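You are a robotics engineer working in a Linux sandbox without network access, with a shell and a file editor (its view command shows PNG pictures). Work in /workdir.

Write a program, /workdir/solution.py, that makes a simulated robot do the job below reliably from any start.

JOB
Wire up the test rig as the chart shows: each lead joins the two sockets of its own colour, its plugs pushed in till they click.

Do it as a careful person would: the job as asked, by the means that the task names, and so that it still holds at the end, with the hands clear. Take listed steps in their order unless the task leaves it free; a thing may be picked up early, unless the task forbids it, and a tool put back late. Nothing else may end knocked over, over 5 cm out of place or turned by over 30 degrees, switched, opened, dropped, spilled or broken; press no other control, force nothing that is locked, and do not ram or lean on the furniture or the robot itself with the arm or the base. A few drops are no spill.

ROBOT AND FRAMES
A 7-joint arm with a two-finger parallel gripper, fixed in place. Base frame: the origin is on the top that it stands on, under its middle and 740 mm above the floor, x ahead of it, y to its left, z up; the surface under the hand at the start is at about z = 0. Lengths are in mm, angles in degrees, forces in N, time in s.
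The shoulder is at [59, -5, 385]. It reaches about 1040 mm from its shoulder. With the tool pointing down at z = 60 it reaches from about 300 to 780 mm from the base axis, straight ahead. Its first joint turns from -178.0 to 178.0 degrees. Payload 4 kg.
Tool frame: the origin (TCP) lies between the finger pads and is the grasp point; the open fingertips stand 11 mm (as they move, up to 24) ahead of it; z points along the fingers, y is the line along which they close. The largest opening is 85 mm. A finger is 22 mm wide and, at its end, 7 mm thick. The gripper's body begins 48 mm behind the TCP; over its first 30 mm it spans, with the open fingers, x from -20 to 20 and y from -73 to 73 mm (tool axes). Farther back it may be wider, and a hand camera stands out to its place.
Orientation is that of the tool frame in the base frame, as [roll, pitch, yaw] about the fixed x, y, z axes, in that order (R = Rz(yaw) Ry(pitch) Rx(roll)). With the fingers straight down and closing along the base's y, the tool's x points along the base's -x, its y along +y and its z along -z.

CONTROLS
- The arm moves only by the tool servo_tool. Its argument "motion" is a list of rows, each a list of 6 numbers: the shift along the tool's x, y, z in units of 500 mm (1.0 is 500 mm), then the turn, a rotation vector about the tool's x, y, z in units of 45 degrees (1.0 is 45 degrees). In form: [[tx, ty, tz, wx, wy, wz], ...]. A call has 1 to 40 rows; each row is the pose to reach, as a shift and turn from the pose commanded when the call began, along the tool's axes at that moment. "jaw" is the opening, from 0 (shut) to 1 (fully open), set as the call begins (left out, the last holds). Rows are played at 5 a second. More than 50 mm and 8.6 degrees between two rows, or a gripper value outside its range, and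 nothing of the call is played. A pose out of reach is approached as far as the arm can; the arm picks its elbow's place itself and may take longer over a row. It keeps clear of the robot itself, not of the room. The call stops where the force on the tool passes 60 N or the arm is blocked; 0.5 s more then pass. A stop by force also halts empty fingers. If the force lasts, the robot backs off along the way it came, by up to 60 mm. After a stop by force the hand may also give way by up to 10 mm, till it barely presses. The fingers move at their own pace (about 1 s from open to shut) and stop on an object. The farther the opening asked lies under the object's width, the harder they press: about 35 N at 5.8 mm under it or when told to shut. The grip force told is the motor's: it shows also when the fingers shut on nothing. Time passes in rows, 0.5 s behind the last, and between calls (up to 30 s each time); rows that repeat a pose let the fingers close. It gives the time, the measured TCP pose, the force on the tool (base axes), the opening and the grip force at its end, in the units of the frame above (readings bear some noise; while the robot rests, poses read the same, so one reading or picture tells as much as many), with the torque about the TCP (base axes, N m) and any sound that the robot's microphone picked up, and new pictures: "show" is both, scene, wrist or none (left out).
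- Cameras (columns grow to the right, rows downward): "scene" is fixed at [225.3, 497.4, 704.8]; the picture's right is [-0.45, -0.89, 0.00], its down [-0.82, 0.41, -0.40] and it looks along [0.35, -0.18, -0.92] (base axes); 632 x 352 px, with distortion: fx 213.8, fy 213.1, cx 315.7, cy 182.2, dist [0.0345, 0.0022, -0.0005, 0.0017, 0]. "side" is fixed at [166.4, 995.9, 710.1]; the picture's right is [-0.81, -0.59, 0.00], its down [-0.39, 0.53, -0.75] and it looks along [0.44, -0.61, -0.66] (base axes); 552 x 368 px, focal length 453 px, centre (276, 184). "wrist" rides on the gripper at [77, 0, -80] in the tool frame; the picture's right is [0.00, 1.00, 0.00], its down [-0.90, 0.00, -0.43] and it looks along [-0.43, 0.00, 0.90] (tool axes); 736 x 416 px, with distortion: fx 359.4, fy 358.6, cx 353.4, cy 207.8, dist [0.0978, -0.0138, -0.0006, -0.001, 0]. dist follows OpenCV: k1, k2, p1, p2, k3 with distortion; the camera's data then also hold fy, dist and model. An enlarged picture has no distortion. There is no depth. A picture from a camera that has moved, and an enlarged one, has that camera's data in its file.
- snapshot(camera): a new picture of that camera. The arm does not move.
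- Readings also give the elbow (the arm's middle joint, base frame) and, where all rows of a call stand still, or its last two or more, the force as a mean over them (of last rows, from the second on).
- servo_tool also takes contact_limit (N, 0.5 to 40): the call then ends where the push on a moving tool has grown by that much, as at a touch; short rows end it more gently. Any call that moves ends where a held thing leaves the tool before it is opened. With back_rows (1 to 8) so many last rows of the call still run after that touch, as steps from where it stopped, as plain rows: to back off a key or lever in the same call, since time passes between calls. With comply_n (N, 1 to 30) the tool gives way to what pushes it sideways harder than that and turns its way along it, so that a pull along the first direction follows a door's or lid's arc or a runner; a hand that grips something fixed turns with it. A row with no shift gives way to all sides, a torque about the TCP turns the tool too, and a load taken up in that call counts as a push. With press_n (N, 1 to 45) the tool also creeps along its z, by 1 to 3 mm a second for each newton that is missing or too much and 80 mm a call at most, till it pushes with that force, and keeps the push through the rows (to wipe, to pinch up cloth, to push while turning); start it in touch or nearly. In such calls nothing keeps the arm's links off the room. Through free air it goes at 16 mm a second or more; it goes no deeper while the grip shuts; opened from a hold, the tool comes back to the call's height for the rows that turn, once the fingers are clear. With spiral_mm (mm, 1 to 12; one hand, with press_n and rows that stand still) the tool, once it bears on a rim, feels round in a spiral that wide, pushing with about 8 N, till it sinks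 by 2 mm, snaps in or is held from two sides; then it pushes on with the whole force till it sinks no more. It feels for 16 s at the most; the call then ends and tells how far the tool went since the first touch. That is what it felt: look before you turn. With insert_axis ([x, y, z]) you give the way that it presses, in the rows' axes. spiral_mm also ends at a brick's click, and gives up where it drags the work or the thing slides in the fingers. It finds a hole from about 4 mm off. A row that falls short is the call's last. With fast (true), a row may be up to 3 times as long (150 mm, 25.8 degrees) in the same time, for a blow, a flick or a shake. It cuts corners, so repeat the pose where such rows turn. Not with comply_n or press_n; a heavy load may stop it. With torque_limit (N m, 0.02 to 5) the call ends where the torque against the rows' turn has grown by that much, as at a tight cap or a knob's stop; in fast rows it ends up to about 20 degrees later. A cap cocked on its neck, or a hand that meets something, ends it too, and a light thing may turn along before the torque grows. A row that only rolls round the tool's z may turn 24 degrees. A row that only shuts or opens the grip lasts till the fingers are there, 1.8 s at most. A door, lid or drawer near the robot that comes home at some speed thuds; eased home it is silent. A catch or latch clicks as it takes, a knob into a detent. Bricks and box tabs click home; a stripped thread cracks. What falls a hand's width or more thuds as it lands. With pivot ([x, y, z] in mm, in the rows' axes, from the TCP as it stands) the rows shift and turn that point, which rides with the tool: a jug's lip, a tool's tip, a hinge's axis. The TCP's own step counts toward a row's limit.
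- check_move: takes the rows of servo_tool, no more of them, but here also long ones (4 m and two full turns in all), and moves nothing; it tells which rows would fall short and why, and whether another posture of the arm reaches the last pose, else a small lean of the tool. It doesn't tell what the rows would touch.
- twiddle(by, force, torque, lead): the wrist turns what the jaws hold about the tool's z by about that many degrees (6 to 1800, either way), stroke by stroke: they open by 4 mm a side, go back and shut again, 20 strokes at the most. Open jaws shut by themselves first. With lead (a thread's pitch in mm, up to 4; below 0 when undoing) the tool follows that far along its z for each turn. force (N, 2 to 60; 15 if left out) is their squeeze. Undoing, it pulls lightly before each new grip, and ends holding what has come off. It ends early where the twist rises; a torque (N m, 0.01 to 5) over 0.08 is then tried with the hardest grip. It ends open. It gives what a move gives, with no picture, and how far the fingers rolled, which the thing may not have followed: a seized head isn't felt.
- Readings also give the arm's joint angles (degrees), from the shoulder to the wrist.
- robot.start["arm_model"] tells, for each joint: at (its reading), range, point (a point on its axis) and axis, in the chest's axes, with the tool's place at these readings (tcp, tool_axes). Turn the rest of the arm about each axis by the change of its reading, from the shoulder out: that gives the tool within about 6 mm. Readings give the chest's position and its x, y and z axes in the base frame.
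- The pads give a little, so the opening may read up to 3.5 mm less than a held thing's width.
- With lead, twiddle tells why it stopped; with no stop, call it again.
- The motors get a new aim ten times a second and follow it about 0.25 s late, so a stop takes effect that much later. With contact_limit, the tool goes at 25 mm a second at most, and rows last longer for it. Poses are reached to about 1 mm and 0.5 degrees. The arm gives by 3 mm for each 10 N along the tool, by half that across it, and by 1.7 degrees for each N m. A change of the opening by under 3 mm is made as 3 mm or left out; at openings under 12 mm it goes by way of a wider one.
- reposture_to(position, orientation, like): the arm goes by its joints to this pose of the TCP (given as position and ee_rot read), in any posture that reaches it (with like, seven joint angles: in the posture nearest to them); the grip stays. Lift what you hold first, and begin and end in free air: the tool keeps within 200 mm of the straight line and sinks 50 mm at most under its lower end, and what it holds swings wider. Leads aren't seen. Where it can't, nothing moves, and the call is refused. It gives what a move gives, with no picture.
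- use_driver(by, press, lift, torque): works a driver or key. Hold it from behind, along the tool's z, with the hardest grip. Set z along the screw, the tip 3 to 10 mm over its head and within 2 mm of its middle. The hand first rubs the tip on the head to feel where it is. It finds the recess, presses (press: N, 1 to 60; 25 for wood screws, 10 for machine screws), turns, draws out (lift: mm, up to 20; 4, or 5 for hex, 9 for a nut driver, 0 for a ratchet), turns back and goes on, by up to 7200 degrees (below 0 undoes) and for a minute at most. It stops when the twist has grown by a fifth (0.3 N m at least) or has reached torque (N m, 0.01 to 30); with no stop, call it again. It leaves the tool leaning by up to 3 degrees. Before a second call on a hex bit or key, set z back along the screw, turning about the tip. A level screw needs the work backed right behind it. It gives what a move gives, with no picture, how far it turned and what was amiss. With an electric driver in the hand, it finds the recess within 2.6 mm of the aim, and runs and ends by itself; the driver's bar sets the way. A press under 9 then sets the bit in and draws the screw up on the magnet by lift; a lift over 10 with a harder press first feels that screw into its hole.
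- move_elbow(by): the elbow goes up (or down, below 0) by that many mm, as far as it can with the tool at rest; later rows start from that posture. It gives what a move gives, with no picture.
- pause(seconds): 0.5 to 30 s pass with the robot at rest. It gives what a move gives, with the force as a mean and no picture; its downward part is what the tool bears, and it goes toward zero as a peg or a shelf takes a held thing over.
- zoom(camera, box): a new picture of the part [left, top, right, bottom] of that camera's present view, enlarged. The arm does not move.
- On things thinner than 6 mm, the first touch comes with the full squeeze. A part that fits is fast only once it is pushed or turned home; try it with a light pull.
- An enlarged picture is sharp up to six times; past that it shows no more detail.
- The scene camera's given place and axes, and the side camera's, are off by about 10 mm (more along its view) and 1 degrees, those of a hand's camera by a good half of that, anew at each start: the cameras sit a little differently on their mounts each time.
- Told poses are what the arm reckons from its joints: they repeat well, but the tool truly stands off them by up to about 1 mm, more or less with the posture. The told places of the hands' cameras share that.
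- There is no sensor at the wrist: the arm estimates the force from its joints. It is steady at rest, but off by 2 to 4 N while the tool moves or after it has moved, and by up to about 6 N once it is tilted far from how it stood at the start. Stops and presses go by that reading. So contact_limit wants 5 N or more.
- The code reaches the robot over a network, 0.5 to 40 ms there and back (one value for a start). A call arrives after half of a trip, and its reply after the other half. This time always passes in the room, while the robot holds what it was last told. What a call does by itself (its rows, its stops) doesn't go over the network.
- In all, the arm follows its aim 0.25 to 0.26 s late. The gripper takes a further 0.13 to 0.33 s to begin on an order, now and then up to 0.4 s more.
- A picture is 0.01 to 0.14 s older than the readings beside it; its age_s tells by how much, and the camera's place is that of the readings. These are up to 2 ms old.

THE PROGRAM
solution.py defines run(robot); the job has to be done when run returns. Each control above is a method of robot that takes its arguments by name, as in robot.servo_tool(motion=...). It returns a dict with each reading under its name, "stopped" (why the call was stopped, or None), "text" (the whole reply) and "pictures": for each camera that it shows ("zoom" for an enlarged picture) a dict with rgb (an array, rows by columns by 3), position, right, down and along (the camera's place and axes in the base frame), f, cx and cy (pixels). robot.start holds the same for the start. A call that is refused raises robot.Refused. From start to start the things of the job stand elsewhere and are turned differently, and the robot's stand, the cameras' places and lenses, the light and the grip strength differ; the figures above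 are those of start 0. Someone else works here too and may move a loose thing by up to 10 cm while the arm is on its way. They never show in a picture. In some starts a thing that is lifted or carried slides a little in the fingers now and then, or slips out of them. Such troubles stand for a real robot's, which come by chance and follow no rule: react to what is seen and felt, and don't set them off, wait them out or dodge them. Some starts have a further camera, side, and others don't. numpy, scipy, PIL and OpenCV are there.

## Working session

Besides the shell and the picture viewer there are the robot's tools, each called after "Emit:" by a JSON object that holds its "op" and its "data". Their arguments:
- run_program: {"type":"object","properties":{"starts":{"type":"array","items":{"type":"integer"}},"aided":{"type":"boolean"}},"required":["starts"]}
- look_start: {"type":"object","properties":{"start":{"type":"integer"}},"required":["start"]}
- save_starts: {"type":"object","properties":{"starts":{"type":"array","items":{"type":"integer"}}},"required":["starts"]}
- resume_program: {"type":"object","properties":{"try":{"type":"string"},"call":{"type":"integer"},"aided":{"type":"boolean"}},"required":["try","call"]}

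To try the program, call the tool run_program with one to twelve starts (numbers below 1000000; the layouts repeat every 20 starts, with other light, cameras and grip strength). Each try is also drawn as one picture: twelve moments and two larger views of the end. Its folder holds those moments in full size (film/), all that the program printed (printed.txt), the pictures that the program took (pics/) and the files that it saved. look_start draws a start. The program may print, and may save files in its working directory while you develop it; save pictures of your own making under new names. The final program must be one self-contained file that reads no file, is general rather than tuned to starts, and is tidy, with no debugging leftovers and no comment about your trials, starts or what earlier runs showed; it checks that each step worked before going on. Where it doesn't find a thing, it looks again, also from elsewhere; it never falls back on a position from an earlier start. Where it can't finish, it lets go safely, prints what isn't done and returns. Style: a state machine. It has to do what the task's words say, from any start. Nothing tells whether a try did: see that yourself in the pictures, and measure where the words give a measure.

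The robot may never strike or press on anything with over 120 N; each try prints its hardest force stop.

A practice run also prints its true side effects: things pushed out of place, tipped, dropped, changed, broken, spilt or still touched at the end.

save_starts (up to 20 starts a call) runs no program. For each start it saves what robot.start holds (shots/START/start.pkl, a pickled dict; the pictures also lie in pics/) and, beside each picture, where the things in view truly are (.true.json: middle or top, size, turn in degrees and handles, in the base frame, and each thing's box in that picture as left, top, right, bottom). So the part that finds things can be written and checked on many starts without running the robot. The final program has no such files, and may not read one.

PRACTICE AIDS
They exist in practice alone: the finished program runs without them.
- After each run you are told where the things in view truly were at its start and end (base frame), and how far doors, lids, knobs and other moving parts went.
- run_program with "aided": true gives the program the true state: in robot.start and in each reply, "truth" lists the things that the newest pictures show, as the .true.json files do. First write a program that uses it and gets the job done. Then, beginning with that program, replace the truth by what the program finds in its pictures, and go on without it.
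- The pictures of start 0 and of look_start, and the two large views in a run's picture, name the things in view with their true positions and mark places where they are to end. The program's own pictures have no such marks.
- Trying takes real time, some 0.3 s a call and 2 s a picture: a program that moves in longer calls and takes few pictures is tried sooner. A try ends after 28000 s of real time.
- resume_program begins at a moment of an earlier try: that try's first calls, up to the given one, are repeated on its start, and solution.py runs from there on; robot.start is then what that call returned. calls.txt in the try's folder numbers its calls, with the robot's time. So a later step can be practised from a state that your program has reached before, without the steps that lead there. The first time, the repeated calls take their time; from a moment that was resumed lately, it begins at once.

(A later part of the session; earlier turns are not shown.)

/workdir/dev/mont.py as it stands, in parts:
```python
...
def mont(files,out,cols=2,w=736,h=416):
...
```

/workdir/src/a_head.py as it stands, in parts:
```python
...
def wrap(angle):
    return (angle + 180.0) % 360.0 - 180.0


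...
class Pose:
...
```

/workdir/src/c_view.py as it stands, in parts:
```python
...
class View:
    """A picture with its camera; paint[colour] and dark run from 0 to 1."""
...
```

```bash
cd /workdir && cat src/c_view.py
```

```text
# ---------------------------------------------------------------- pictures

def ramp(values, low, high):
    return np.clip((values - low) / (high - low), 0.0, 1.0)


def hand_boxes(opening):
    """Boxes that hold the gripper, each as its eight corners in the tool frame."""
    half = opening / 2.0
    tip = FINGER_TIP - 13.0 * (opening / FULL_OPENING) ** 2.5
    parts = [(11.0, (half, half + 7.5, tip), (half, half + 8.0, tip - 10.0)),
             (13.5, (half + 4.0, half + 13.0, tip - 10.0), (half, half + 33.0, tip - 50.0)),
             (20.0, (half, half + 20.0, tip - 36.0), (0.0, 73.0, -62.0))]
    boxes = [[(sx * x, side * y, z) for sx in (-1, 1) for *ys, z in ends for y in ys]
             for x, *ends in parts for side in (-1, 1)]
    return np.array(boxes)


class View:
    """A picture with its camera; paint[colour] and dark run from 0 to 1."""

    def __init__(self, picture, mount=np.zeros(6), hand=None):
        self.told = Pose(np.array(picture["position"], float),
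                         np.column_stack([picture[k] for k in ("right", "down", "along")]))
        self.remount(mount)
        self.lens = np.array([[picture["f"], 0, picture["cx"]],
                              [0, picture.get("fy", picture["f"]), picture["cy"]], [0, 0, 1.0]])
        self.distortion = np.array(picture.get("dist", np.zeros(5)), float)
        self.sort_colours(np.asarray(picture["rgb"], np.float32))
        self.open = np.ones(self.dark.shape, np.float32)
        if hand is not None:
            self.mask_hand(*hand)

    def remount(self, mount):
        self.camera = Pose(self.told.to_base(mount[:3]), self.told.axes @ turn(mount[3:]))

    def sort_colours(self, rgb):
        rgb = cv2.GaussianBlur(rgb, (0, 0), 0.6)
        top = rgb.max(2)
        grey = (rgb.min(2) > 0.7 * top) & (top > 0.6 * np.percentile(top, 80))
        level = np.median(rgb[grey], 0) if grey.any() else np.full(3, 110.0)
        hue, saturation, value = cv2.split(cv2.cvtColor((rgb / level).astype(np.float32), cv2.COLOR_RGB2HSV))
        self.chroma = saturation * value
        vivid = ramp(saturation, 0.2, 0.45) * ramp(self.chroma, 0.05, 0.13)
        self.paint = {colour: (vivid * ramp(abs(wrap(hue - centre)), 24.0, 16.0)).astype(np.float32)
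                      for colour, centre in HUES.items()}
        self.any_paint = np.maximum.reduce(list(self.paint.values()))
        self.dark = (ramp(value, 0.7, 0.45) * (1.0 - self.any_paint)).astype(np.float32)

    def mask_hand(self, pose, opening):
        hidden = np.zeros(self.dark.shape, np.uint8)
        for box in hand_boxes(opening):
            corners = np.clip(self.project(pose.to_base(box)), -3000, 3000)
            cv2.fillConvexPoly(hidden, cv2.convexHull(corners.astype(np.int32)), 1)
        self.open = 1.0 - cv2.dilate(hidden, np.ones((7, 7), np.uint8)).astype(np.float32)

    def project(self, points):
        local = self.camera.to_local(points)
        depth = np.maximum(local[..., 2], 1e-3)
        x, y = local[..., 0] / depth, local[..., 1] / depth
        k1, k2, p1, p2, _ = self.distortion
        r2 = np.minimum(x * x + y * y, 4.0)
        gain = 1.0 + k1 * r2 + k2 * r2 * r2
        u = x * gain + np.clip(2 * p1 * x * y + p2 * (r2 + 2 * x * x), -0.1, 0.1)
        v = y * gain + np.clip(2 * p2 * x * y + p1 * (r2 + 2 * y * y), -0.1, 0.1)
        return np.stack([u, v], -1) * np.diag(self.lens)[:2] + self.lens[:2, 2]

    def flatten(self, pixels):
        pixels = np.asarray(pixels, float).reshape(-1, 1, 2)
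        return cv2.undistortPoints(pixels, self.lens, self.distortion).reshape(-1, 2)

    def rays(self, pixels):
        flat = self.flatten(pixels)
        return unit(np.column_stack([flat, np.ones(len(flat))]) @ self.camera.axes.T)

    def on_plane(self, pixels, point, normal=UP):
        rays = self.rays(pixels)
        return self.camera.position + rays * (((point - self.camera.position) @ normal) / (rays @ normal))[:, None]

    @staticmethod
    def sample(image, pixels):
        """Values of image at pixels; 0 outside it."""
        u, v = np.moveaxis(np.rint(np.clip(pixels, -1, 1e4)).astype(int), -1, 0)
        inside = (u >= 0) & (u < image.shape[1]) & (v >= 0) & (v < image.shape[0])
        return image[v * inside, u * inside] * inside

    def sees(self, points):
        return self.sample(self.open, self.project(points)) > 0


# ------------------------------------------------------------------- plugs

def plug_match(view, colour, centres, axes):
    """How well each pose explains the picture (1 at best), and whether it is in view."""
    sight = unit(centres - view.camera.position)
    along = (sight * axes).sum(-1, keepdims=True)
    slant = np.minimum(abs(along) / np.sqrt(np.maximum(1.0 - along ** 2, 1e-3)), 1.5)
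    across = unit(np.cross(axes, sight))

    def look(lengths, widths):
        spots = [centres + axes * a + across * b for a in lengths for b in widths]
        pixels = view.project(np.stack(spots, -2))
        own = view.sample(view.paint[colour], pixels)
        return own, view.sample(view.any_paint, pixels) - own, view.sample(view.dark, pixels)

    own, other, _ = look((-9, -4.5, 0, 4.5, 9, 12.5), (-4, 0, 4))
    body = (own + 0.6 * other).mean(-1) * ramp(own.mean(-1), 0.15, 0.45)
    flanks = look((-10, -3, 4, 11), (-9.5, 9.5))[0].mean(-1)
    nose = look([BODY_HALF + 3.0 + COLLAR_RADIUS * slant], (-4, 0, 4))[0].mean(-1)
    hidden = np.where(along < 0, BODY_RADIUS * slant, 0.0)
    _, other, dark = look([np.maximum(a - hidden, -PLUG_HALF - 2.0) for a in (-17.5, -20.0)], (-1, 1))
    boot = (dark + 0.6 * other).mean(-1)
    own, other, _ = look([-PLUG_HALF - 3.0 * slant - a for a in (2.5, 5.0)], (-2, 0, 2))
    cord = (own + 0.5 * other).max(-1)
    gloom = look((-21, -26), (-10, 10))[2].mean(-1)
    score = body * (0.4 + 0.4 * boot * (1.0 - 0.7 * gloom) + 0.2 * cord) - 0.4 * flanks - 0.15 * nose
    return score, view.sees(centres + axes * BODY_HALF) & view.sees(centres - axes * PLUG_HALF)


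def joint_match(views, colour, centres, axes):
    """The match over all views that see a pose; the worst of three or more is left out."""
    scores, seen = map(np.array, zip(*(plug_match(view, colour, centres, axes) for view in views)))
    count = seen.sum(0)
    worst = np.where(seen, scores, np.inf).min(0)
    total = (scores * seen).sum(0) - np.where(count > 2, worst, 0.0)
    return total / np.maximum(count - (count > 2), 1)


def plug_outline(origin, rays, centre, axis):
    """Distances (below 0 inside) from rays to the body as it shows, and to the cord's stub."""
    offset = centre - origin
    cos = rays @ axis
    sin = np.sqrt(np.maximum(1.0 - cos ** 2, 1e-4))
    along = (cos * (rays @ offset) - offset @ axis) / sin ** 2
    apart = abs(np.cross(rays, axis) @ offset) / sin

    def cylinder(start, end, radius):
        half = np.sqrt(np.maximum(radius ** 2 - apart ** 2, 0.0)) * abs(cos) / sin
        return np.maximum(apart - radius, sin * np.maximum(along - half - end, start - along - half))

    body = np.minimum(cylinder(-BODY_HALF + 0.4, BODY_HALF, BODY_RADIUS),
                      cylinder(COLLAR_FROM, BODY_HALF, COLLAR_RADIUS))
    boot = np.minimum(cylinder(-PLUG_HALF, -BODY_HALF, 3.2), cylinder(-19.0, -BODY_HALF, 3.9))
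    return np.where(cos > 0, np.maximum(body, -boot), body)


def fit_plug(views, plug, pose_of, spread):
    """Fits the plug's outline to the views.  pose_of maps small changes to a
    centre and an axis; spread tells how large each change is expected to be."""
    change = np.zeros(len(spread))
    for band in (4.0, 1.5):
        centre, axis = pose_of(change)
        patches = []
        for view in views:
            if not view.sees(centre):
                continue
            corners = view.project(centre + 24.0 * np.array(list(itertools.product((-1, 1), repeat=3))))
            low = np.maximum(corners.min(0), 0).astype(int)
            high = np.minimum(corners.max(0), np.array(view.dark.shape[::-1]) - 1).astype(int)
            pixel = np.linalg.norm(centre - view.camera.position) / view.lens[0, 0]
            stride = max(1, int(0.3 / pixel))
            v, u = np.mgrid[low[1]:high[1]:stride, low[0]:high[0]:stride].reshape(2, -1)
            rays = view.rays(np.column_stack([u, v]))
            own = view.paint[plug.colour][v, u]
            keep = ((abs(plug_outline(view.camera.position, rays, centre, axis)) < band + pixel)
                    & (view.any_paint[v, u] - own < 0.3) & (view.open[v, u] > 0))
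            patches.append((view.camera.position, rays[keep], own[keep], max(0.6 * pixel, band / 8.0),
                            np.sqrt(stride * pixel) * 2.0))

        def misfit(values):
            pose = pose_of(values)
            return np.concatenate([weight * (0.5 - 0.5 * np.tanh(plug_outline(origin, rays, *pose) / (2 * blur)) - own)
                                   for origin, rays, own, blur, weight in patches] + [values / spread])

        change = least_squares(misfit, change, x_scale=spread, max_nfev=15, ftol=1e-4).x
    return Plug(plug.colour, *pose_of(change))


def fit_loose_plug(views, plug, lying=None):
    """Refines a plug's pose; lying is the plug whose height and pitch it is expected to have."""
    lying = lying or plug
    heading, pitch = bearing(plug.axis), np.degrees(np.arcsin(lying.axis[2]))
    start = np.append(plug.centre[:2], lying.centre[2])
    fitted = fit_plug(views, plug, lambda c: (start + c[:3], direction(heading + c[3], pitch + c[4])),
                      np.array([5.0, 5.0, 1.0 if len(views) > 1 else 0.3, 10.0, 3.0 if len(views) > 1 else 1.0]))
    fitted.score = float(joint_match(views, plug.colour, fitted.centre, fitted.axis))
    return fitted


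def plug_seeds(view, colour):
    """Likely poses of lying plugs in one view, from the thick parts of the paint."""
    mask = (view.paint[colour] > 0.5).astype(np.uint8)
    thickness = cv2.distanceTransform(mask, cv2.DIST_L2, 5)
    v, u = np.nonzero(thickness > 1.2)
    if not len(u):
        return []
    pixels = np.column_stack([u, v])
    downward = view.rays(pixels)[:, 2] < -0.35
    if not downward.any():
        return []
    spots = view.on_plane(pixels[downward], UP * LYING_HEIGHT)
    radius = thickness[v, u][downward] * view.camera.to_local(spots)[:, 2] / view.lens[0, 0]
    spots = spots[(radius > 3.2) & (radius < 10.0)]
    spots = spots[np.unique(np.rint(spots / 1.5), axis=0, return_index=True)[1]]
    if not len(spots):
        return []
    spots = spots[::len(spots) // 1200 + 1]
    axes = direction(np.arange(0.0, 360.0, 12.0))
    centres, axes = np.repeat(spots, len(axes), 0), np.tile(axes, (len(spots), 1))
    scores, seen = plug_match(view, colour, centres, axes)
    scores, seeds = scores * seen, []
    while scores.max() > 0.45 and len(seeds) < 6:
        best = scores.argmax()
        seeds.append(Plug(colour, centres[best], axes[best], scores[best]))
        scores[np.linalg.norm(centres - centres[best], axis=1) < 11.0] = 0.0
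    return seeds


def find_plugs(views, colours=HUES, least=0.6):
    """All plugs that the views show, best first."""
    found = []
    for colour in colours:
        raised = []
        for view in views:
            for seed in plug_seeds(view, colour):
                heights = np.arange(LYING_HEIGHT, 48.0, 2.0) if len(views) > 1 else np.array([LYING_HEIGHT])
                sight = seed.centre - view.camera.position
                centres = seed.centre + np.outer((heights - LYING_HEIGHT) / sight[2], sight)
                scores = joint_match(views, colour, centres, np.tile(seed.axis, (len(centres), 1)))
                best = (scores - 0.003 * heights).argmax()
                raised.append(Plug(colour, centres[best], seed.axis, scores[best]))
        tried = []
        for seed in sorted(raised, key=lambda plug: -plug.score):
            if seed.score < 0.45 or any(np.linalg.norm(seed.centre - spot) < 11.0 for spot in tried):
                continue
            plug = fit_loose_plug(views, seed)
            if plug.score >= least and all(np.linalg.norm(plug.centre - spot) >= 11.0 for spot in tried):
                found.append(plug)
                tried.append(plug.centre)
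    return sorted(found, key=lambda plug: -plug.score)


def cord_points(views, colour):
    """Points of a lead in space: each painted pixel at the lowest height on which the views agree."""
    heights = np.arange(CORD_RADIUS, 50.0, 2.0)
    paint = [cv2.GaussianBlur(view.paint[colour], (0, 0), 1.0) for view in views]
    points = [np.zeros((0, 3))]
    for view in views:
        v, u = np.nonzero((view.paint[colour] > 0.8) & (view.open > 0))
        if not len(u):
            continue
        rays = view.rays(np.column_stack([u, v])[::2])
        rays = rays[rays[:, 2] < -0.3]
        spots = view.camera.position + rays[:, None] * ((heights - view.camera.position[2]) / rays[:, 2:])[..., None]
        votes, voters = np.zeros(spots.shape[:2]), np.zeros(spots.shape[:2])
        for other, image in zip(views, paint):
            if other is not view:
                pixels = other.project(spots)
                seen = other.sample(other.open, pixels)
                covered = other.sample(other.any_paint, pixels)
                votes += seen * np.maximum(other.sample(image, pixels), 0.4 * covered)
                voters += seen
        agreement = np.where(voters > 0, votes / np.maximum(voters, 1), 0.0)
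        agreement[:, 0] = np.where(voters.max(1) > 0, agreement[:, 0], 1.0)
        best = (agreement - 0.004 * heights).argmax(1)
        rows = np.arange(len(spots))
        points.append(spots[rows, best][agreement[rows, best] > 0.55])
    points = np.concatenate(points)
    return points[np.unique(np.rint(points / 1.5), axis=0, return_index=True)[1]]
```

```bash
cd /workdir && cat src/d_rig.py src/f_job.py src/z_debug.py dev/build.sh dev/t4.py dev/draw.py; ls dev runs
```

```text
# --------------------------------------------------------------------- rig

@dataclass
class Socket:
    colour: str
    centre: np.ndarray
    filled: bool = False


@dataclass
class Rig:
    """frame: on the bench under the sockets' middle; x along the row, y out of the faces."""
    frame: Pose
    sockets: list

    @property
    def normal(self):
        return self.frame.axes[:, 1]

    @property
    def heading(self):
        return bearing(self.normal)

    def of_colour(self, colour):
        pair = [socket for socket in self.sockets if socket.colour == colour]
        return sorted(pair, key=lambda socket: self.frame.to_local(socket.centre)[0])

    @property
    def complete(self):
        return all(len(self.of_colour(colour)) == 2 for colour in HUES)


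def rig_through(sockets, front):
    """The rig whose row runs through the sockets and that faces the point front."""
    centres = np.array([socket.centre for socket in sockets]) * [1, 1, 0]
    normal = np.cross(UP, np.linalg.svd(centres - centres.mean(0))[2][0])
    normal *= np.sign((front - centres.mean(0)) @ normal)
    row = np.cross(normal, UP)
    along = (centres - centres.mean(0)) @ row
    middle = centres.mean(0) + row * (along.min() + along.max()) / 2.0
    return Rig(Pose(middle, np.column_stack([row, normal, UP])), sockets)


def find_rings(view):
    """Outlines (colour, pixels) of whole coloured rings with a hole, on a dark ground."""
    rings = []
    for colour, paint in view.paint.items():
        strength = paint * view.chroma
        solid = (paint > 0.5) & (strength > 0.5 * cv2.dilate(strength, np.ones((5, 5), np.uint8)))
        for outline in cv2.findContours(solid.astype(np.uint8), cv2.RETR_EXTERNAL, cv2.CHAIN_APPROX_NONE)[0]:
            if cv2.contourArea(outline) < 50:
                continue
            pixels = outline[:, 0].astype(float)
            centre, size, angle = cv2.fitEllipse(outline)
            local = (pixels - centre) @ turn(UP * angle)[:2, :2] / (np.array(size) / 2.0)
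            ragged = np.sqrt(np.mean((np.linalg.norm(local, axis=1) - 1.0) ** 2)) * min(size) / 2.0
            around = centre + (pixels - centre) * (1.25 + 4.0 / min(size))
            band = np.median(view.sample(view.chroma, centre + (pixels - centre) * 0.6))
            if (ragged < 0.35 + 0.012 * min(size) and view.sample(view.open, around).all()
                    and view.sample(view.dark, around).mean() > 0.6
                    and view.sample(view.chroma, np.array(centre)) < 0.85 * band):
                rings.append((colour, pixels))
    return rings


def rough_rig(views):
    """The longest row of rings that the views show, or None."""
    sockets = []
    for view in views:
        for colour, pixels in find_rings(view):
            middle = cv2.fitEllipse(pixels.astype(np.float32))
            centre = view.on_plane(middle[0], UP * USUAL_SOCKET_HEIGHT)[0]
            size = max(middle[1]) * view.camera.to_local(centre)[2] / view.lens[0, 0]
            known = any(s.colour == colour and np.linalg.norm(s.centre - centre) < 40.0 for s in sockets)
            if 0.7 < size / RING_DIAMETER < 1.6 and not known:
                sockets.append(Socket(colour, centre))
    row = []
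    for a, b in itertools.combinations(sockets, 2):
        normal = unit(np.cross(UP, b.centre - a.centre))
        near = [s for s in sockets if abs((s.centre - a.centre) @ normal) < 15.0]
        row = max(row, near, key=len)
    return rig_through(row, views[0].camera.position) if len(row) >= 3 else None


def ring_sightings(views, rig):
    """(view, socket, picture plane point) for each ring's true middle in each view."""
    sightings = []
    for view in views:
        for colour, pixels in find_rings(view):
            on_face = rig.frame.to_local(view.on_plane(pixels, rig.frame.position, rig.normal))
            (x, z), size, _ = cv2.fitEllipse(on_face[:, [0, 2]].astype(np.float32))
            centre = rig.frame.to_base([x, 0.0, z])
            for index, socket in enumerate(rig.sockets):
                if (socket.colour == colour and np.linalg.norm(socket.centre - centre) < 40.0
                        and 0.7 < min(size) / RING_DIAMETER and max(size) / RING_DIAMETER < 1.35):
                    local = view.camera.to_local(centre)
                    sightings.append((view, index, local[:2] / local[2]))
    return sightings


def calibrate(views, rig):
    """Solves for the sockets and for the error of the hand camera's mount together.
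    Gives the rig, the mount and the number of agreeing sightings of each socket."""
    mount = np.zeros(6)
    for _ in range(2):
        sightings = ring_sightings(views, rig)
        start = rig.frame.to_local([socket.centre for socket in rig.sockets])

        def misfit(values):
            places, (offset, slope, height) = values[9:].reshape(-1, 3), values[6:9]
            centres = rig.frame.to_base(places)
            seen = [(view.told.to_local(centres[i]) - values[:3]) @ turn(values[3:6]) for view, i, _ in sightings]
            pixels = [(at[:2] / at[2] - flat) * view.lens[0, 0] for at, (view, _, flat) in zip(seen, sightings)]
            return np.concatenate([np.ravel(pixels) / 0.4, values[:3] / 8.0, values[3:6],
                                   (places[:, 1] - offset - slope * places[:, 0]) / 0.3,
                                   (places[:, 2] - height) / 0.3, (places - start).ravel() / 100.0])

        fit = least_squares(misfit, np.concatenate([mount, [0.0, 0.0, start[0, 2]], start.ravel()]),
                            loss="soft_l1", x_scale="jac", max_nfev=60)
        mount = fit.x[:6]
        centres = rig.frame.to_base(fit.x[9:].reshape(-1, 3))
        rig = rig_through([Socket(s.colour, c) for s, c in zip(rig.sockets, centres)], views[0].camera.position)
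        for view in views:
            view.remount(mount)
    agree = np.linalg.norm(fit.fun[:2 * len(sightings)].reshape(-1, 2), axis=1) < 4.0
    counts = np.bincount([i for (_, i, _), good in zip(sightings, agree) if good], minlength=len(rig.sockets))
    return rig, mount, counts


# ----------------------------------------------------------- state machine

class Job:
    TRAVEL_HEIGHT = 370.0

    def __init__(self, robot):
        self.robot = robot
        self.arm = Arm(robot)
        self.mount = np.zeros(6)
        self.rig = None
        told = View(robot.start["pictures"]["wrist"]).told
        self.eye = Pose(self.arm.pose.to_local(told.position), self.arm.pose.axes.T @ told.axes)

    def look(self):
        picture = self.robot.snapshot(camera="wrist")["pictures"]["wrist"]
        return View(picture, self.mount, (self.arm.pose, self.arm.opening))

    def look_at(self, target, distance, heading, lean, **options):
        """Brings the hand camera to that distance from target and takes a picture."""
        reach = self.eye.to_base([0.0, 0.0, distance])
        pose = self.arm.upright(lambda axes: target - axes @ reach, heading, lean)
        if pose is None:
            return None
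        self.arm.move(pose, rest=1, **options)
        return self.look()

    def enlarged(self, camera):
        height, width = self.robot.start["pictures"][camera]["rgb"].shape[:2]
        for left, top in itertools.product((0.0, 0.28, 0.56), repeat=2):
            box = [int(v) for v in (left * width, top * height, (left + 0.44) * width, (top + 0.44) * height)]
            yield View(self.robot.zoom(camera=camera, box=box)["pictures"]["zoom"])

    def searching_views(self):
        yield self.look()
        for _ in range(2):
            self.arm.move(Pose(self.arm.aim.position, tool_axes(self.arm.heading - 120.0)), rest=1)
            yield self.look()
        for camera in ("scene", "side"):
            if camera in self.robot.start["pictures"]:
                yield from self.enlarged(camera)

    def locate(self):
        here = self.arm.pose
        self.arm.move(Pose(np.append(here.position[:2], max(here.position[2], self.TRAVEL_HEIGHT)), here.axes), jaw=1.0)
        plugs = []
        for view in self.searching_views():
            plugs += [plug for plug in find_plugs([view], least=0.8)
                      if all(np.linalg.norm(plug.centre - other.centre) > 30.0 or plug.colour != other.colour
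                             for other in plugs)]
            if len(plugs) < 6:
                continue
            middle = np.mean([plug.centre for plug in plugs], 0)
            heading = bearing(-np.mean([plug.axis for plug in plugs], 0))
            print('locate',len(plugs),middle,heading)
            self.arm.move(self.arm.upright(lambda axes: middle + UP * 330.0, heading))
            view = self.look_at(middle - 70.0 * direction(heading), 400.0, heading, 12.0)
            self.rig = rough_rig([view])
            if self.rig:
                print('rough',[(s.colour,np.round(s.centre)) for s in self.rig.sockets])
                return self.survey
        return None

    def survey(self):
        views = []
        for along, distance, swing, lean in ((-130, 330, 0, 20), (-190, 260, -40, 18), (-190, 230, 25, 25),
                                             (-20, 250, 45, 22), (-20, 220, 0, 35), (20, 250, -45, 18),
                                             (190, 250, -30, 12), (190, 270, 40, 18), (130, 330, 0, 20)):
            target = self.rig.frame.to_base([along, 0.0, USUAL_SOCKET_HEIGHT])
            views.append(self.look_at(target, distance, self.rig.heading + swing, lean))
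            print(np.round(self.arm.pose.position),self.arm.reading['ee_rot'],self.arm.reading['joint angles'],self.arm.reading['stopped'],np.round(self.arm.pose.position-self.arm.aim.position,1))
        views = [view for view in views if view]
        rig = rough_rig(views)
        self.rig, self.mount, counts = calibrate(views, rig)
        print('mount',np.round(self.mount,2),counts,'heading',self.rig.heading,self.rig.frame.position)
        print([(s.colour,np.round(s.centre,1).tolist()) for s in self.rig.sockets])
        return self.choose

    def overview(self):
        spots = [(190, 100, -5), (0, 110, -12), (-190, 100, -5)]
        views = [self.look_at(self.rig.frame.to_base([s, d, 0.0]), 320.0, self.rig.heading, lean) for s, d, lean in spots]
        return [view for view in views if view]

    def choose(self):
        views = self.overview()
        for p in sorted(find_plugs(views),key=lambda p:(p.colour,p.centre[0])):
            print(p.colour,np.round(p.centre,1),round(bearing(p.axis)-90)%360,round(np.degrees(np.arcsin(p.axis[2]))),round(p.score,2))
        return None


def run(robot):
    state = Job(robot).locate
    while state:
        state = state()


import pickle, time
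_n=[0]
_vinit=View.__init__
def _init(self,picture,mount=np.zeros(6),hand=None):
    _vinit(self,picture,mount,hand)
    _n[0]+=1; self.n=_n[0]
    pic=dict(picture); pic['rgb']=cv2.imencode('.png',np.asarray(picture['rgb']),[cv2.IMWRITE_PNG_COMPRESSION,1])[1]
    pickle.dump((pic,mount,None if hand is None else (hand[0].position,hand[0].axes,hand[1])),open(f'v{_n[0]:03d}.pkl','wb'))
View.__init__=_init
#!/bin/bash
cd /workdir
if [ "$1" = final ]; then cat src/[a-y]_*.py > solution.py; else cat src/[a-z]_*.py > solution.py; fi
python3 -c "import ast;ast.parse(open('solution.py').read())"
import sys,pickle,json,glob,time; sys.path.insert(0,'.')
src=''.join(open(f'src/{n}.py').read() for n in ['a_head','b_arm','c_view','d_rig']); exec(src)
def truth(s):
    T={}
    for f in glob.glob(f'shots/{s%20}/pics/*.true.json'):
        for t in json.load(open(f))['things']:
            if 'plug' in t['name']: T[(t['name'].split()[0],tuple(t['centre']))]=t['yaw']
    return T
if __name__=='__main__':
  for s in range(20):
    d=pickle.load(open(f'shots/{s}/start.pkl','rb')); T=truth(s); o=[]
    for cam in ('wrist','scene','side'):
        t=time.time(); v=View(d['pictures'][cam]); P=find_plugs([v])
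        good=sum(any(c==p.colour and np.linalg.norm(p.centre-q)<45 and abs(wrap(bearing(p.axis)-90-y))<40 for (c,q),y in T.items()) for p in P)
        o.append(f'{cam} {good}/{len(P)} rings {len(find_rings(v))} {time.time()-t:.1f}s')
    print(s,o)
import numpy as np, cv2
def draw_plugs(im,view,plugs):
    for p in plugs:
        a,b=view.project(np.array([p.centre-14*p.axis,p.centre+24*p.axis])).astype(int)
        cv2.arrowedLine(im,tuple(a),tuple(b),(255,255,255),1,tipLength=.2)
        cv2.putText(im,f'{p.score:.2f}',tuple(b+[4,10]),0,.4,(255,0,255),1)
    return im
dev:
a.png
b.png
base.py
build.sh
draw.py
m_scene_0.png
m_scene_12.png
m_scene_18.png
m_scene_6.png
m_side_0.png
m_side_12.png
m_side_18.png
m_side_6.png
m_wrist_0.png
m_wrist_12.png
m_wrist_18.png
m_wrist_6.png
mont.py
t1.py
t2.py
t3.py
t4.py
t5.py

runs:
002_start0
003_start0
004_start0
005_start0
006_start0
006_start10
006_start13
006_start17
006_start19
006_start3
```

```bash
cd /workdir && ls runs/006_start0 runs/006_start0/* | head -80; cat dev/t5.py; cat shots/0/pics/000_wrist.true.json | head -60; python3 -c "
import json
d=json.load(open('shots/0/pics/000_scene.true.json'))
for t in d['things']: print(t)
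print([k for k in d])"
```

```text
runs/006_start0/calls.txt
runs/006_start0/film.png
runs/006_start0/printed.txt
runs/006_start0/solution.py
runs/006_start0/v001.pkl
runs/006_start0/v002.pkl
runs/006_start0/v003.pkl
runs/006_start0/v004.pkl
runs/006_start0/v005.pkl
runs/006_start0/v006.pkl
runs/006_start0/v007.pkl
runs/006_start0/v008.pkl
runs/006_start0/v009.pkl
runs/006_start0/v010.pkl
runs/006_start0/v011.pkl
runs/006_start0/v012.pkl
runs/006_start0/v013.pkl
runs/006_start0/v014.pkl
runs/006_start0/v015.pkl
runs/006_start0/v016.pkl
runs/006_start0/v017.pkl
runs/006_start0/v018.pkl
runs/006_start0/v019.pkl
runs/006_start0/v020.pkl
runs/006_start0/v021.pkl
runs/006_start0/v022.pkl

runs/006_start0:
calls.txt
film
film.png
pics
printed.txt
solution.py
v001.pkl
v002.pkl
v003.pkl
v004.pkl
v005.pkl
v006.pkl
v007.pkl
v008.pkl
v009.pkl
v010.pkl
v011.pkl
v012.pkl
v013.pkl
v014.pkl
v015.pkl
v016.pkl
v017.pkl
v018.pkl
v019.pkl
v020.pkl
v021.pkl
v022.pkl

runs/006_start0/film:
00_0s.png
01_6s.png
02_6s.png
03_12s.png
04_18s.png
05_23s.png
06_23s.png
07_30s.png
08_37s.png
09_44s.png
10_44s.png
11_46s.png

runs/006_start0/pics:
000_scene.json
000_scene.png
000_side.json
000_side.png
000_wrist.json
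000_wrist.png
002_wrist.json
002_wrist.png
import sys; sys.path.insert(0,'dev')
from t4 import *
from draw import *; from mont import mont
ims=[]
for s in range(20):
    d=pickle.load(open(f'shots/{s}/start.pkl','rb')); p=d['pictures']['side']
    v=View(p); q=v.project(d['pictures']['scene']['position'])
    if -20<q[0]<570 and -20<q[1]<380:
        im=p['rgb'][:,:,::-1].copy(); cv2.circle(im,tuple(q.astype(int)),8,(0,0,255),1); ims.append(im); print(s,q)
mont(ims,'dev/a.png',3,552,368)
{"time_s": 0.0, "things": [{"name": "blue lead", "centre": [262.0, 544.0, 1.0], "corners": [[313.0, 577.0, -1.0], [217.0, 584.0, -2.0], [230.0, 465.0, 6.0], [298.0, 467.0, 6.0]], "top_z": 6.0}, {"name": "blue plug", "centre": [299.0, 446.0, 6.0], "size": [13.0, 13.0, 48.0], "yaw": -178.0, "tilt": 91, "foot_top_z": [-2.0, 14.0]}, {"name": "blue plug", "centre": [231.0, 443.0, 6.0], "size": [13.0, 13.0, 48.0], "yaw": -178.0, "tilt": 91, "foot_top_z": [-2.0, 14.0]}, {"name": "red lead", "centre": [523.0, 522.0, 3.0], "corners": [[486.0, 570.0, 4.0], [479.0, 450.0, 6.0], [547.0, 441.0, 6.0], [570.0, 557.0, 2.0]], "top_z": 7.0}, {"name": "red plug", "centre": [544.0, 420.0, 6.0], "size": [13.0, 13.0, 48.0], "yaw": 172.0, "tilt": 91, "foot_top_z": [-1.0, 14.0], "box": [696, 118, 746, 137]}, {"name": "red plug", "centre": [476.0, 428.0, 6.0], "size": [13.0, 13.0, 48.0], "yaw": 172.0, "tilt": 91, "foot_top_z": [-2.0, 14.0]}, {"name": "yellow lead", "centre": [684.0, 564.0, -2.0], "corners": [[661.0, 619.0, -10.0], [638.0, 493.0, 6.0], [705.0, 482.0, 6.0], [744.0, 583.0, -2.0]], "top_z": 6.0, "box": [720, 273, 745, 289]}, {"name": "yellow plug", "centre": [702.0, 461.0, 6.0], "size": [13.0, 13.0, 48.0], "yaw": 171.0, "tilt": 91, "foot_top_z": [-2.0, 14.0], "box": [672, 264, 721, 279]}, {"name": "yellow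 plug", "centre": [634.0, 471.0, 6.0], "size": [13.0, 13.0, 48.0], "yaw": 171.0, "tilt": 91, "foot_top_z": [-2.0, 14.0], "box": [712, 209, 744, 225]}, {"name": "green lead", "centre": [455.0, 463.0, 3.0], "corners": [[410.0, 505.0, 2.0], [411.0, 391.0, 6.0], [479.0, 381.0, 6.0], [507.0, 496.0, 2.0]], "top_z": 6.0, "box": [717, 46, 748, 73]}, {"name": "green plug", "centre": [476.0, 360.0, 6.0], "size": [13.0, 13.0, 48.0], "yaw": 172.0, "tilt": 91, "foot_top_z": [-1.0, 14.0], "box": [657, 34, 722, 58]}, {"name": "green plug", "centre": [408.0, 369.0, 6.0], "size": [13.0, 13.0, 48.0], "yaw": 172.0, "tilt": 91, "foot_top_z": [-1.0, 14.0]}, {"name": "wiring chart", "centre": [442.0, 40.0, 133.0], "size": [420.0, 193.0, 265.0], "yaw": 162.0, "tilt": 0, "foot_top_z": [0.0, 265.0], "box": [-48, -18, 426, 420]}]}{'name': 'blue lead', 'centre': [262.0, 544.0, 1.0], 'corners': [[313.0, 577.0, -1.0], [217.0, 584.0, -2.0], [230.0, 465.0, 6.0], [298.0, 467.0, 6.0]], 'top_z': 6.0, 'box': [281, 248, 327, 295]}
{'name': 'blue plug', 'centre': [299.0, 446.0, 6.0], 'size': [13.0, 13.0, 48.0], 'yaw': -178.0, 'tilt': 91, 'foot_top_z': [-2.0, 14.0], 'box': [317, 241, 330, 249]}
{'name': 'blue plug', 'centre': [231.0, 443.0, 6.0], 'size': [13.0, 13.0, 48.0], 'yaw': -178.0, 'tilt': 91, 'foot_top_z': [-2.0, 14.0], 'box': [327, 261, 341, 270]}
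{'name': 'red lead', 'centre': [523.0, 522.0, 3.0], 'corners': [[486.0, 570.0, 4.0], [479.0, 450.0, 6.0], [547.0, 441.0, 6.0], [570.0, 557.0, 2.0]], 'top_z': 7.0, 'box': [259, 180, 298, 213]}
{'name': 'red plug', 'centre': [544.0, 420.0, 6.0], 'size': [13.0, 13.0, 48.0], 'yaw': 172.0, 'tilt': 91, 'foot_top_z': [-1.0, 14.0], 'box': [292, 176, 305, 181]}
{'name': 'red plug', 'centre': [476.0, 428.0, 6.0], 'size': [13.0, 13.0, 48.0], 'yaw': 172.0, 'tilt': 91, 'foot_top_z': [-2.0, 14.0], 'box': [298, 192, 311, 198]}
{'name': 'yellow lead', 'centre': [684.0, 564.0, -2.0], 'corners': [[661.0, 619.0, -10.0], [638.0, 493.0, 6.0], [705.0, 482.0, 6.0], [744.0, 583.0, -2.0]], 'top_z': 6.0, 'box': [234, 150, 270, 180]}
{'name': 'yellow plug', 'centre': [702.0, 461.0, 6.0], 'size': [13.0, 13.0, 48.0], 'yaw': 171.0, 'tilt': 91, 'foot_top_z': [-2.0, 14.0], 'box': [266, 146, 278, 151]}
{'name': 'yellow plug', 'centre': [634.0, 471.0, 6.0], 'size': [13.0, 13.0, 48.0], 'yaw': 171.0, 'tilt': 91, 'foot_top_z': [-2.0, 14.0], 'box': [269, 162, 282, 167]}
{'name': 'green lead', 'centre': [455.0, 463.0, 3.0], 'corners': [[410.0, 505.0, 2.0], [411.0, 391.0, 6.0], [479.0, 381.0, 6.0], [507.0, 496.0, 2.0]], 'top_z': 6.0, 'box': [281, 189, 322, 224]}
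{'name': 'green plug', 'centre': [476.0, 360.0, 6.0], 'size': [13.0, 13.0, 48.0], 'yaw': 172.0, 'tilt': 91, 'foot_top_z': [-1.0, 14.0], 'box': [316, 185, 329, 190]}
{'name': 'green plug', 'centre': [408.0, 369.0, 6.0], 'size': [13.0, 13.0, 48.0], 'yaw': 172.0, 'tilt': 91, 'foot_top_z': [-1.0, 14.0], 'box': [322, 202, 335, 208]}
{'name': 'wiring chart', 'centre': [442.0, 40.0, 133.0], 'size': [420.0, 193.0, 265.0], 'yaw': 162.0, 'tilt': 0, 'foot_top_z': [0.0, 265.0], 'box': [365, 61, 505, 219]}
['time_s', 'things']
```

View /workdir/start0/pics/000_side.png

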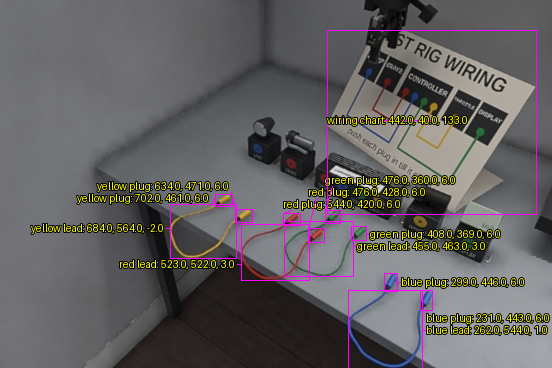

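```bash
cd /workdir && cat > dev/lv.py <<'EOF'
import sys; sys.path.insert(0,'dev')
import pickle,glob,time,json,os
_src=''.join(open(f).read() for f in sorted(glob.glob('src/[a-y]_*.py'))); exec(_src)
from mont import mont
def loadpic(path):
    pic,mount,hand=pickle.load(open(path,'rb'))
    pic=dict(pic); pic['rgb']=cv2.imdecode(pic['rgb'],1)
    return pic,mount,hand
def load(path,mount=None):
    pic,m,hand=loadpic(path)
    v=View(pic,m if mount is None else mount,None if hand is None else (Pose(hand[0],hand[1]),hand[2]))
    v.bgr=pic['rgb'][:,:,::-1].copy(); v.hand=hand; v.mountv=m
    return v
def truth(s):
    T={}
    for f in glob.glob(f'shots/{s%20}/pics/*.true.json'):
        for t in json.load(open(f))['things']:
            if 'plug' in t['name']: T[(t['name'].split()[0],tuple(t['centre']))]=t['yaw']
    return T
EOF
cat dev/mont.py; cat > dev/t6.py <<'EOF'
exec(open('dev/lv.py').read())
ims=[]
for s in (0,3,13):
    fs=sorted(glob.glob(f'runs/006_start{s}/v*.pkl'))[-3:]
    for f in fs: ims.append(load(f).bgr)
mont(ims,'dev/a.png',3,640,362)
EOF
python3 dev/t6.py
```

```text
import sys,cv2,numpy as np,os
def mont(files,out,cols=2,w=736,h=416):
    ims=[]
    for f in files:
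        im=cv2.imread(f) if isinstance(f,str) else f
        sc=min(w/im.shape[1],h/im.shape[0]); im=cv2.resize(im,None,fx=sc,fy=sc,interpolation=cv2.INTER_AREA if sc<1 else cv2.INTER_CUBIC)
        c=np.zeros((h,w,3),np.uint8); c[:im.shape[0],:im.shape[1]]=im[:h,:w]
        if isinstance(f,str): cv2.putText(c,os.path.basename(f)[:-4],(4,16),0,.5,(0,255,255),1)
        ims.append(c)
    while len(ims)%cols: ims.append(ims[0]*0)
    cv2.imwrite(out,np.vstack([np.hstack(ims[i:i+cols]) for i in range(0,len(ims),cols)]))
if __name__=='__main__':
    mont(sys.argv[3:],sys.argv[1],int(sys.argv[2]))
```

View /workdir/dev/a.png

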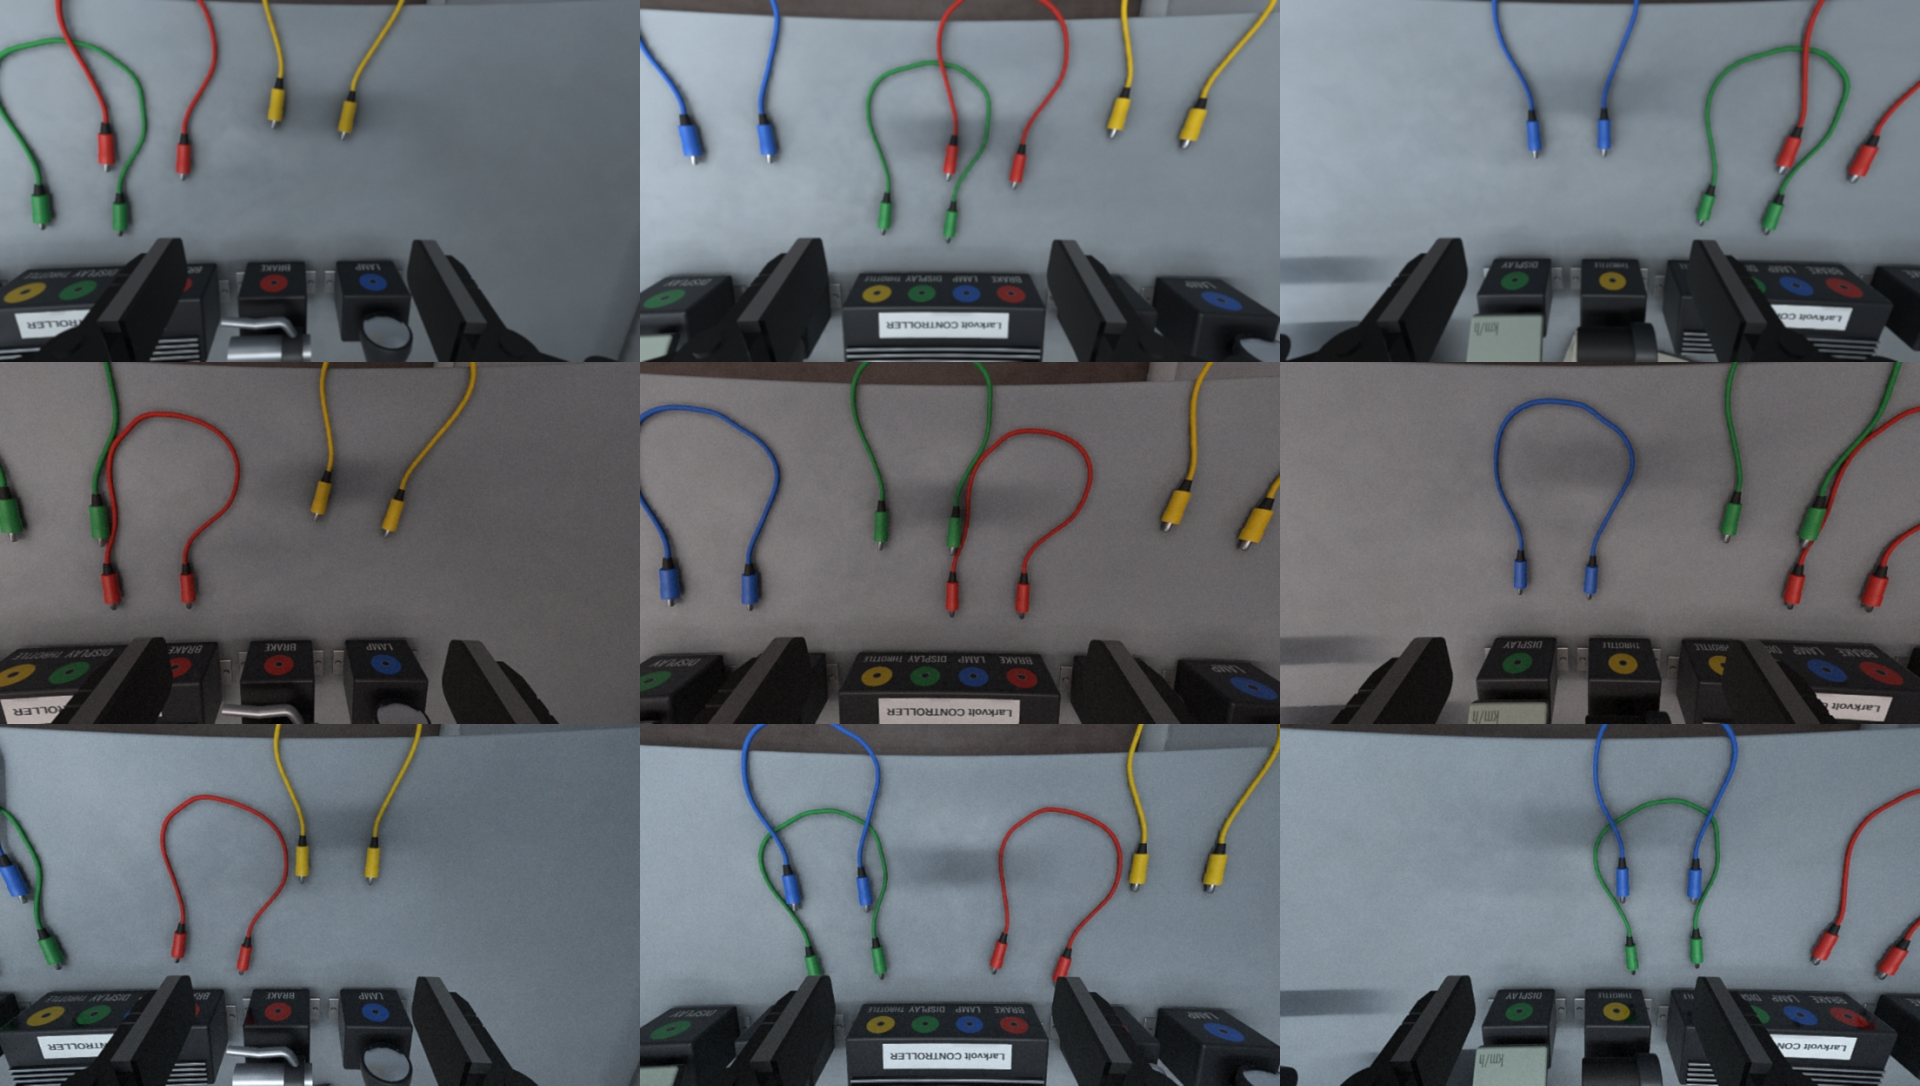

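```bash
cd /workdir && cat > dev/t7.py <<'EOF'
exec(open('dev/lv.py').read())
for s in range(20):
    d=pickle.load(open(f'shots/{s}/start.pkl','rb'))
    m=d['arm_model']; pts=np.array(m['point']); sh=np.array(d['chest position'])+pts[1]
    if s==0: print(m['range'],np.linalg.norm(pts[5]-m['tcp']),sh)
    T=truth(s); o=[]
    for c in ('blue','green','red','yellow'):
        P=sorted([(q,y) for (cc,q),y in T.items() if cc==c])
        o.append(c[0]+' '+' '.join(f'({q[0]:.0f},{q[1]:.0f},{q[2]:.0f}|{wrap(y+90):.0f}|{np.linalg.norm(np.array(q[:2])-sh[:2]):.0f})' for q,y in P))
    print(s,round(d['joint angles'][-1]),' '.join(o))
EOF
python3 dev/t7.py; grep -v "^\[(" runs/006_start17/printed.txt | head -30
```

```text
[[-175.0, 175.0], [-126.0, 126.0], [-175.0, 175.0], [2.0, 145.0], [-175.0, 175.0], [-117.0, 117.0], [-175.0, 175.0]] 309.5003231016084 [ 58.4  -5.3 384.7]
0 147 b (231,443,6|-88|480) (299,446,6|-88|511) g (408,369,6|-98|512) (476,360,6|-98|555) r (476,428,6|-98|602) (544,420,6|-98|646) y (634,471,6|-99|747) (702,461,6|-99|795)
1 137 b (132,349,6|-77|361) (199,364,6|-77|394) g (281,392,6|-115|453) (344,362,6|-115|463) r (401,423,9|-96|546) (479,411,6|-92|589) y (520,356,6|-109|583) (586,334,6|-109|624)
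2 132 b (223,419,6|-105|452) (292,402,7|-103|466) g (329,348,6|-89|441) (399,350,6|-89|487) r (491,370,6|-87|568) (560,374,6|-87|624) y (636,417,6|-98|710) (705,407,6|-99|762)
3 130 b (210,377,6|-95|409) (279,371,6|-95|433) g (405,433,6|-94|555) (474,428,6|-94|596) r (472,364,6|-91|550) (542,363,6|-91|603) y (669,451,6|-104|758) (736,435,6|-104|803)
4 88 b (103,412,6|-123|414) (161,374,6|-123|386) g (283,362,6|-88|423) (353,364,6|-88|464) r (422,411,6|-113|544) (485,384,6|-113|569) y (534,446,6|-116|647) (597,416,6|-116|675)
5 77 b (93,400,6|-84|401) (162,408,6|-84|419) g (212,348,6|-91|378) (282,347,6|-91|409) r (386,415,6|-98|524) (454,406,6|-98|562) y (557,391,6|-86|628) (626,395,6|-86|686)
6 122 b (177,414,6|-88|432) (246,416,6|-88|457) g (360,401,6|-92|501) (416,400,6|-91|535) r (471,380,6|-82|559) (540,387,6|-82|616) y (679,369,6|-106|719) (746,350,6|-106|768)
7 137 b (198,458,7|-87|482) (280,459,6|-79|512) g (190,342,6|-79|369) (258,355,6|-79|409) r (362,400,6|-99|503) (431,390,6|-104|539) y (550,402,6|-60|634) (597,428,6|-63|687)
8 136 b (240,344,6|-67|392) (304,371,6|-67|448) g (358,378,6|-102|485) (426,363,6|-102|518) r (516,349,6|-86|576) (584,354,6|-85|634) y (623,382,7|-78|682) (690,397,6|-73|746)
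9 154 b (186,425,6|-99|449) (254,414,6|-99|462) g (321,364,6|-105|453) (382,343,6|-102|475) r (466,406,6|-70|578) (537,417,6|-74|638) y (645,369,6|-106|695) (712,351,6|-106|744)
10 -140 b (225,460,6|-109|491) (290,438,6|-109|496) g (353,359,6|-95|464) (419,356,7|-100|506) r (478,361,6|-52|552) (531,405,6|-51|621) y (704,369,6|-52|741) (758,412,6|-52|809)
11 -141 b (72,354,6|-58|358) (130,391,6|-58|400) g (267,406,6|-68|458) (331,432,6|-68|511) r (385,421,6|-90|533) (454,420,6|-90|576) y (606,398,6|-104|675) (674,382,6|-104|722)
12 138 b (220,454,6|-55|486) (277,493,6|-55|543) g (321,381,6|-97|466) (386,361,6|-99|490) r (464,362,6|-67|546) (533,399,6|-66|622) y (647,455,6|-98|746) (714,446,6|-98|794)
13 111 b (215,429,7|-86|457) (286,428,7|-86|484) g (228,344,6|-82|383) (297,353,6|-83|425) r (424,360,6|-103|511) (492,344,6|-103|550) y (555,450,6|-91|667) (623,449,6|-91|718)
14 140 b (202,433,6|-126|461) (257,389,7|-126|441) g (359,360,6|-54|472) (414,402,6|-56|540) r (507,386,6|-95|594) (575,380,6|-95|643) y (669,388,6|-91|725) (739,386,6|-91|784)
15 110 b (200,346,6|-59|373) (259,382,6|-59|430) g (329,350,6|-72|440) (395,372,6|-72|498) r (500,389,6|-112|584) (560,381,6|-113|625) y (567,452,6|-73|676) (636,469,6|-74|740)
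16 89 b (150,390,6|-85|400) (219,396,6|-85|425) g (260,418,6|-110|462) (326,395,6|-109|474) r (368,390,7|-73|494) (436,416,6|-69|558) y (561,478,6|-119|689) (620,445,6|-119|712)
17 89 b (297,664,6|-150|704) (332,604,6|-150|661) g (310,496,6|-171|554) (313,427,6|-176|494) r (311,314,6|177|399) (322,376,6|177|456) y (355,258,6|-176|388) (360,190,6|-175|351)
18 -159 b (117,348,6|-68|357) (181,373,6|-68|396) g (313,398,6|-67|474) (377,425,6|-67|532) r (472,412,6|-110|584) (537,388,6|-110|616) y (622,387,6|-115|683) (684,358,6|-115|720)
19 109 b (257,730,6|-161|757) (279,665,6|-161|701) g (323,498,6|-176|563) (328,426,7|-177|503) r (287,394,6|-171|455) (298,325,6|-171|402) y (287,185,6|165|291) (305,252,6|165|350)
locate 6 [335.63217156 374.24976892   6.38384128] 7.319745404271355
rough [('red', array([198., 273.,  40.])), ('red', array([199., 369.,  40.])), ('yellow', array([200., 597.,  40.])), ('green', array([199., 458.,  40.])), ('blue', array([199., 413.,  40.]))]
[336. 565. 223.] [-179.9, 20.0, -0.3] [52.4, 63.1, -11.5, 39.2, -6.9, 88.5, -58.1] None [0.1 0.7 0.2]
[262. 571. 177.] [-179.8, 18.0, -40.0] [58.8, 50.4, -5.3, 75.3, -17.4, 51.6, -91.6] None [-0.1 -0.8  0.1]
[255. 642. 157.] [-175.9, 16.0, 25.9] [64.5, 74.9, -13.1, 23.6, -1.2, 90.8, -43.5] None [0.4 0.4 0.2]
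[259. 514. 164.] [-179.9, 22.0, 44.7] [59.2, 63.2, -14.5, 51.9, 4.3, 86.1, -24.5] None [0.3 0.1 0.2]
[282. 455. 128.] [179.9, 35.1, -0.3] [41.2, 62.5, -15.2, 69.6, -13.9, 72.3, -44.4] None [0.2 0.2 0.7]
[251. 362. 169.] [-179.8, 18.3, -45.1] [43.5, 34.0, -6.6, 116.1, -28.6, 31.7, -69.5] None [-0.2  0.3  0.1]
[251. 214. 177.] [-180.0, 12.1, -30.3] [32.1, 25.2, -5.2, 130.8, -18.1, 30.1, -51.1] None [0.3 0.1 0.4]
[267. 301. 184.] [179.9, 17.9, 39.9] [41.5, 38.9, -16.2, 102.1, 6.3, 57.7, -20.1] None [ 0.3 -0.1 -0.3]
[335. 304. 223.] [-179.9, 19.9, -0.1] [32.4, 37.2, -9.3, 94.6, -8.2, 63.9, -36.2] None [ 0.4 -0.1  0.6]
mount [ 4.83 -2.28  7.41 -0.14 -0.07 -0.29] [6 6 6 5 6 3 6 3] heading 0.1648645056449262 [199.7925817  429.77830777   0.        ]
blue [299.4 663.6   4.4] 121 2 1.0
blue [334.2 604.2   4.1] 121 2 1.0
green [312.4 496.1   3.5] 100 2 1.0
green [315.3 426.6   3.5] 95 2 0.99
red [313.1 313.5   3.9] 88 3 1.0
red [324.5 375.5   3.6] 87 2 1.0
yellow [357.3 257.6   3.9] 94 1 1.0
yellow [363.2 190.1   3.9] 95 1 0.96
```

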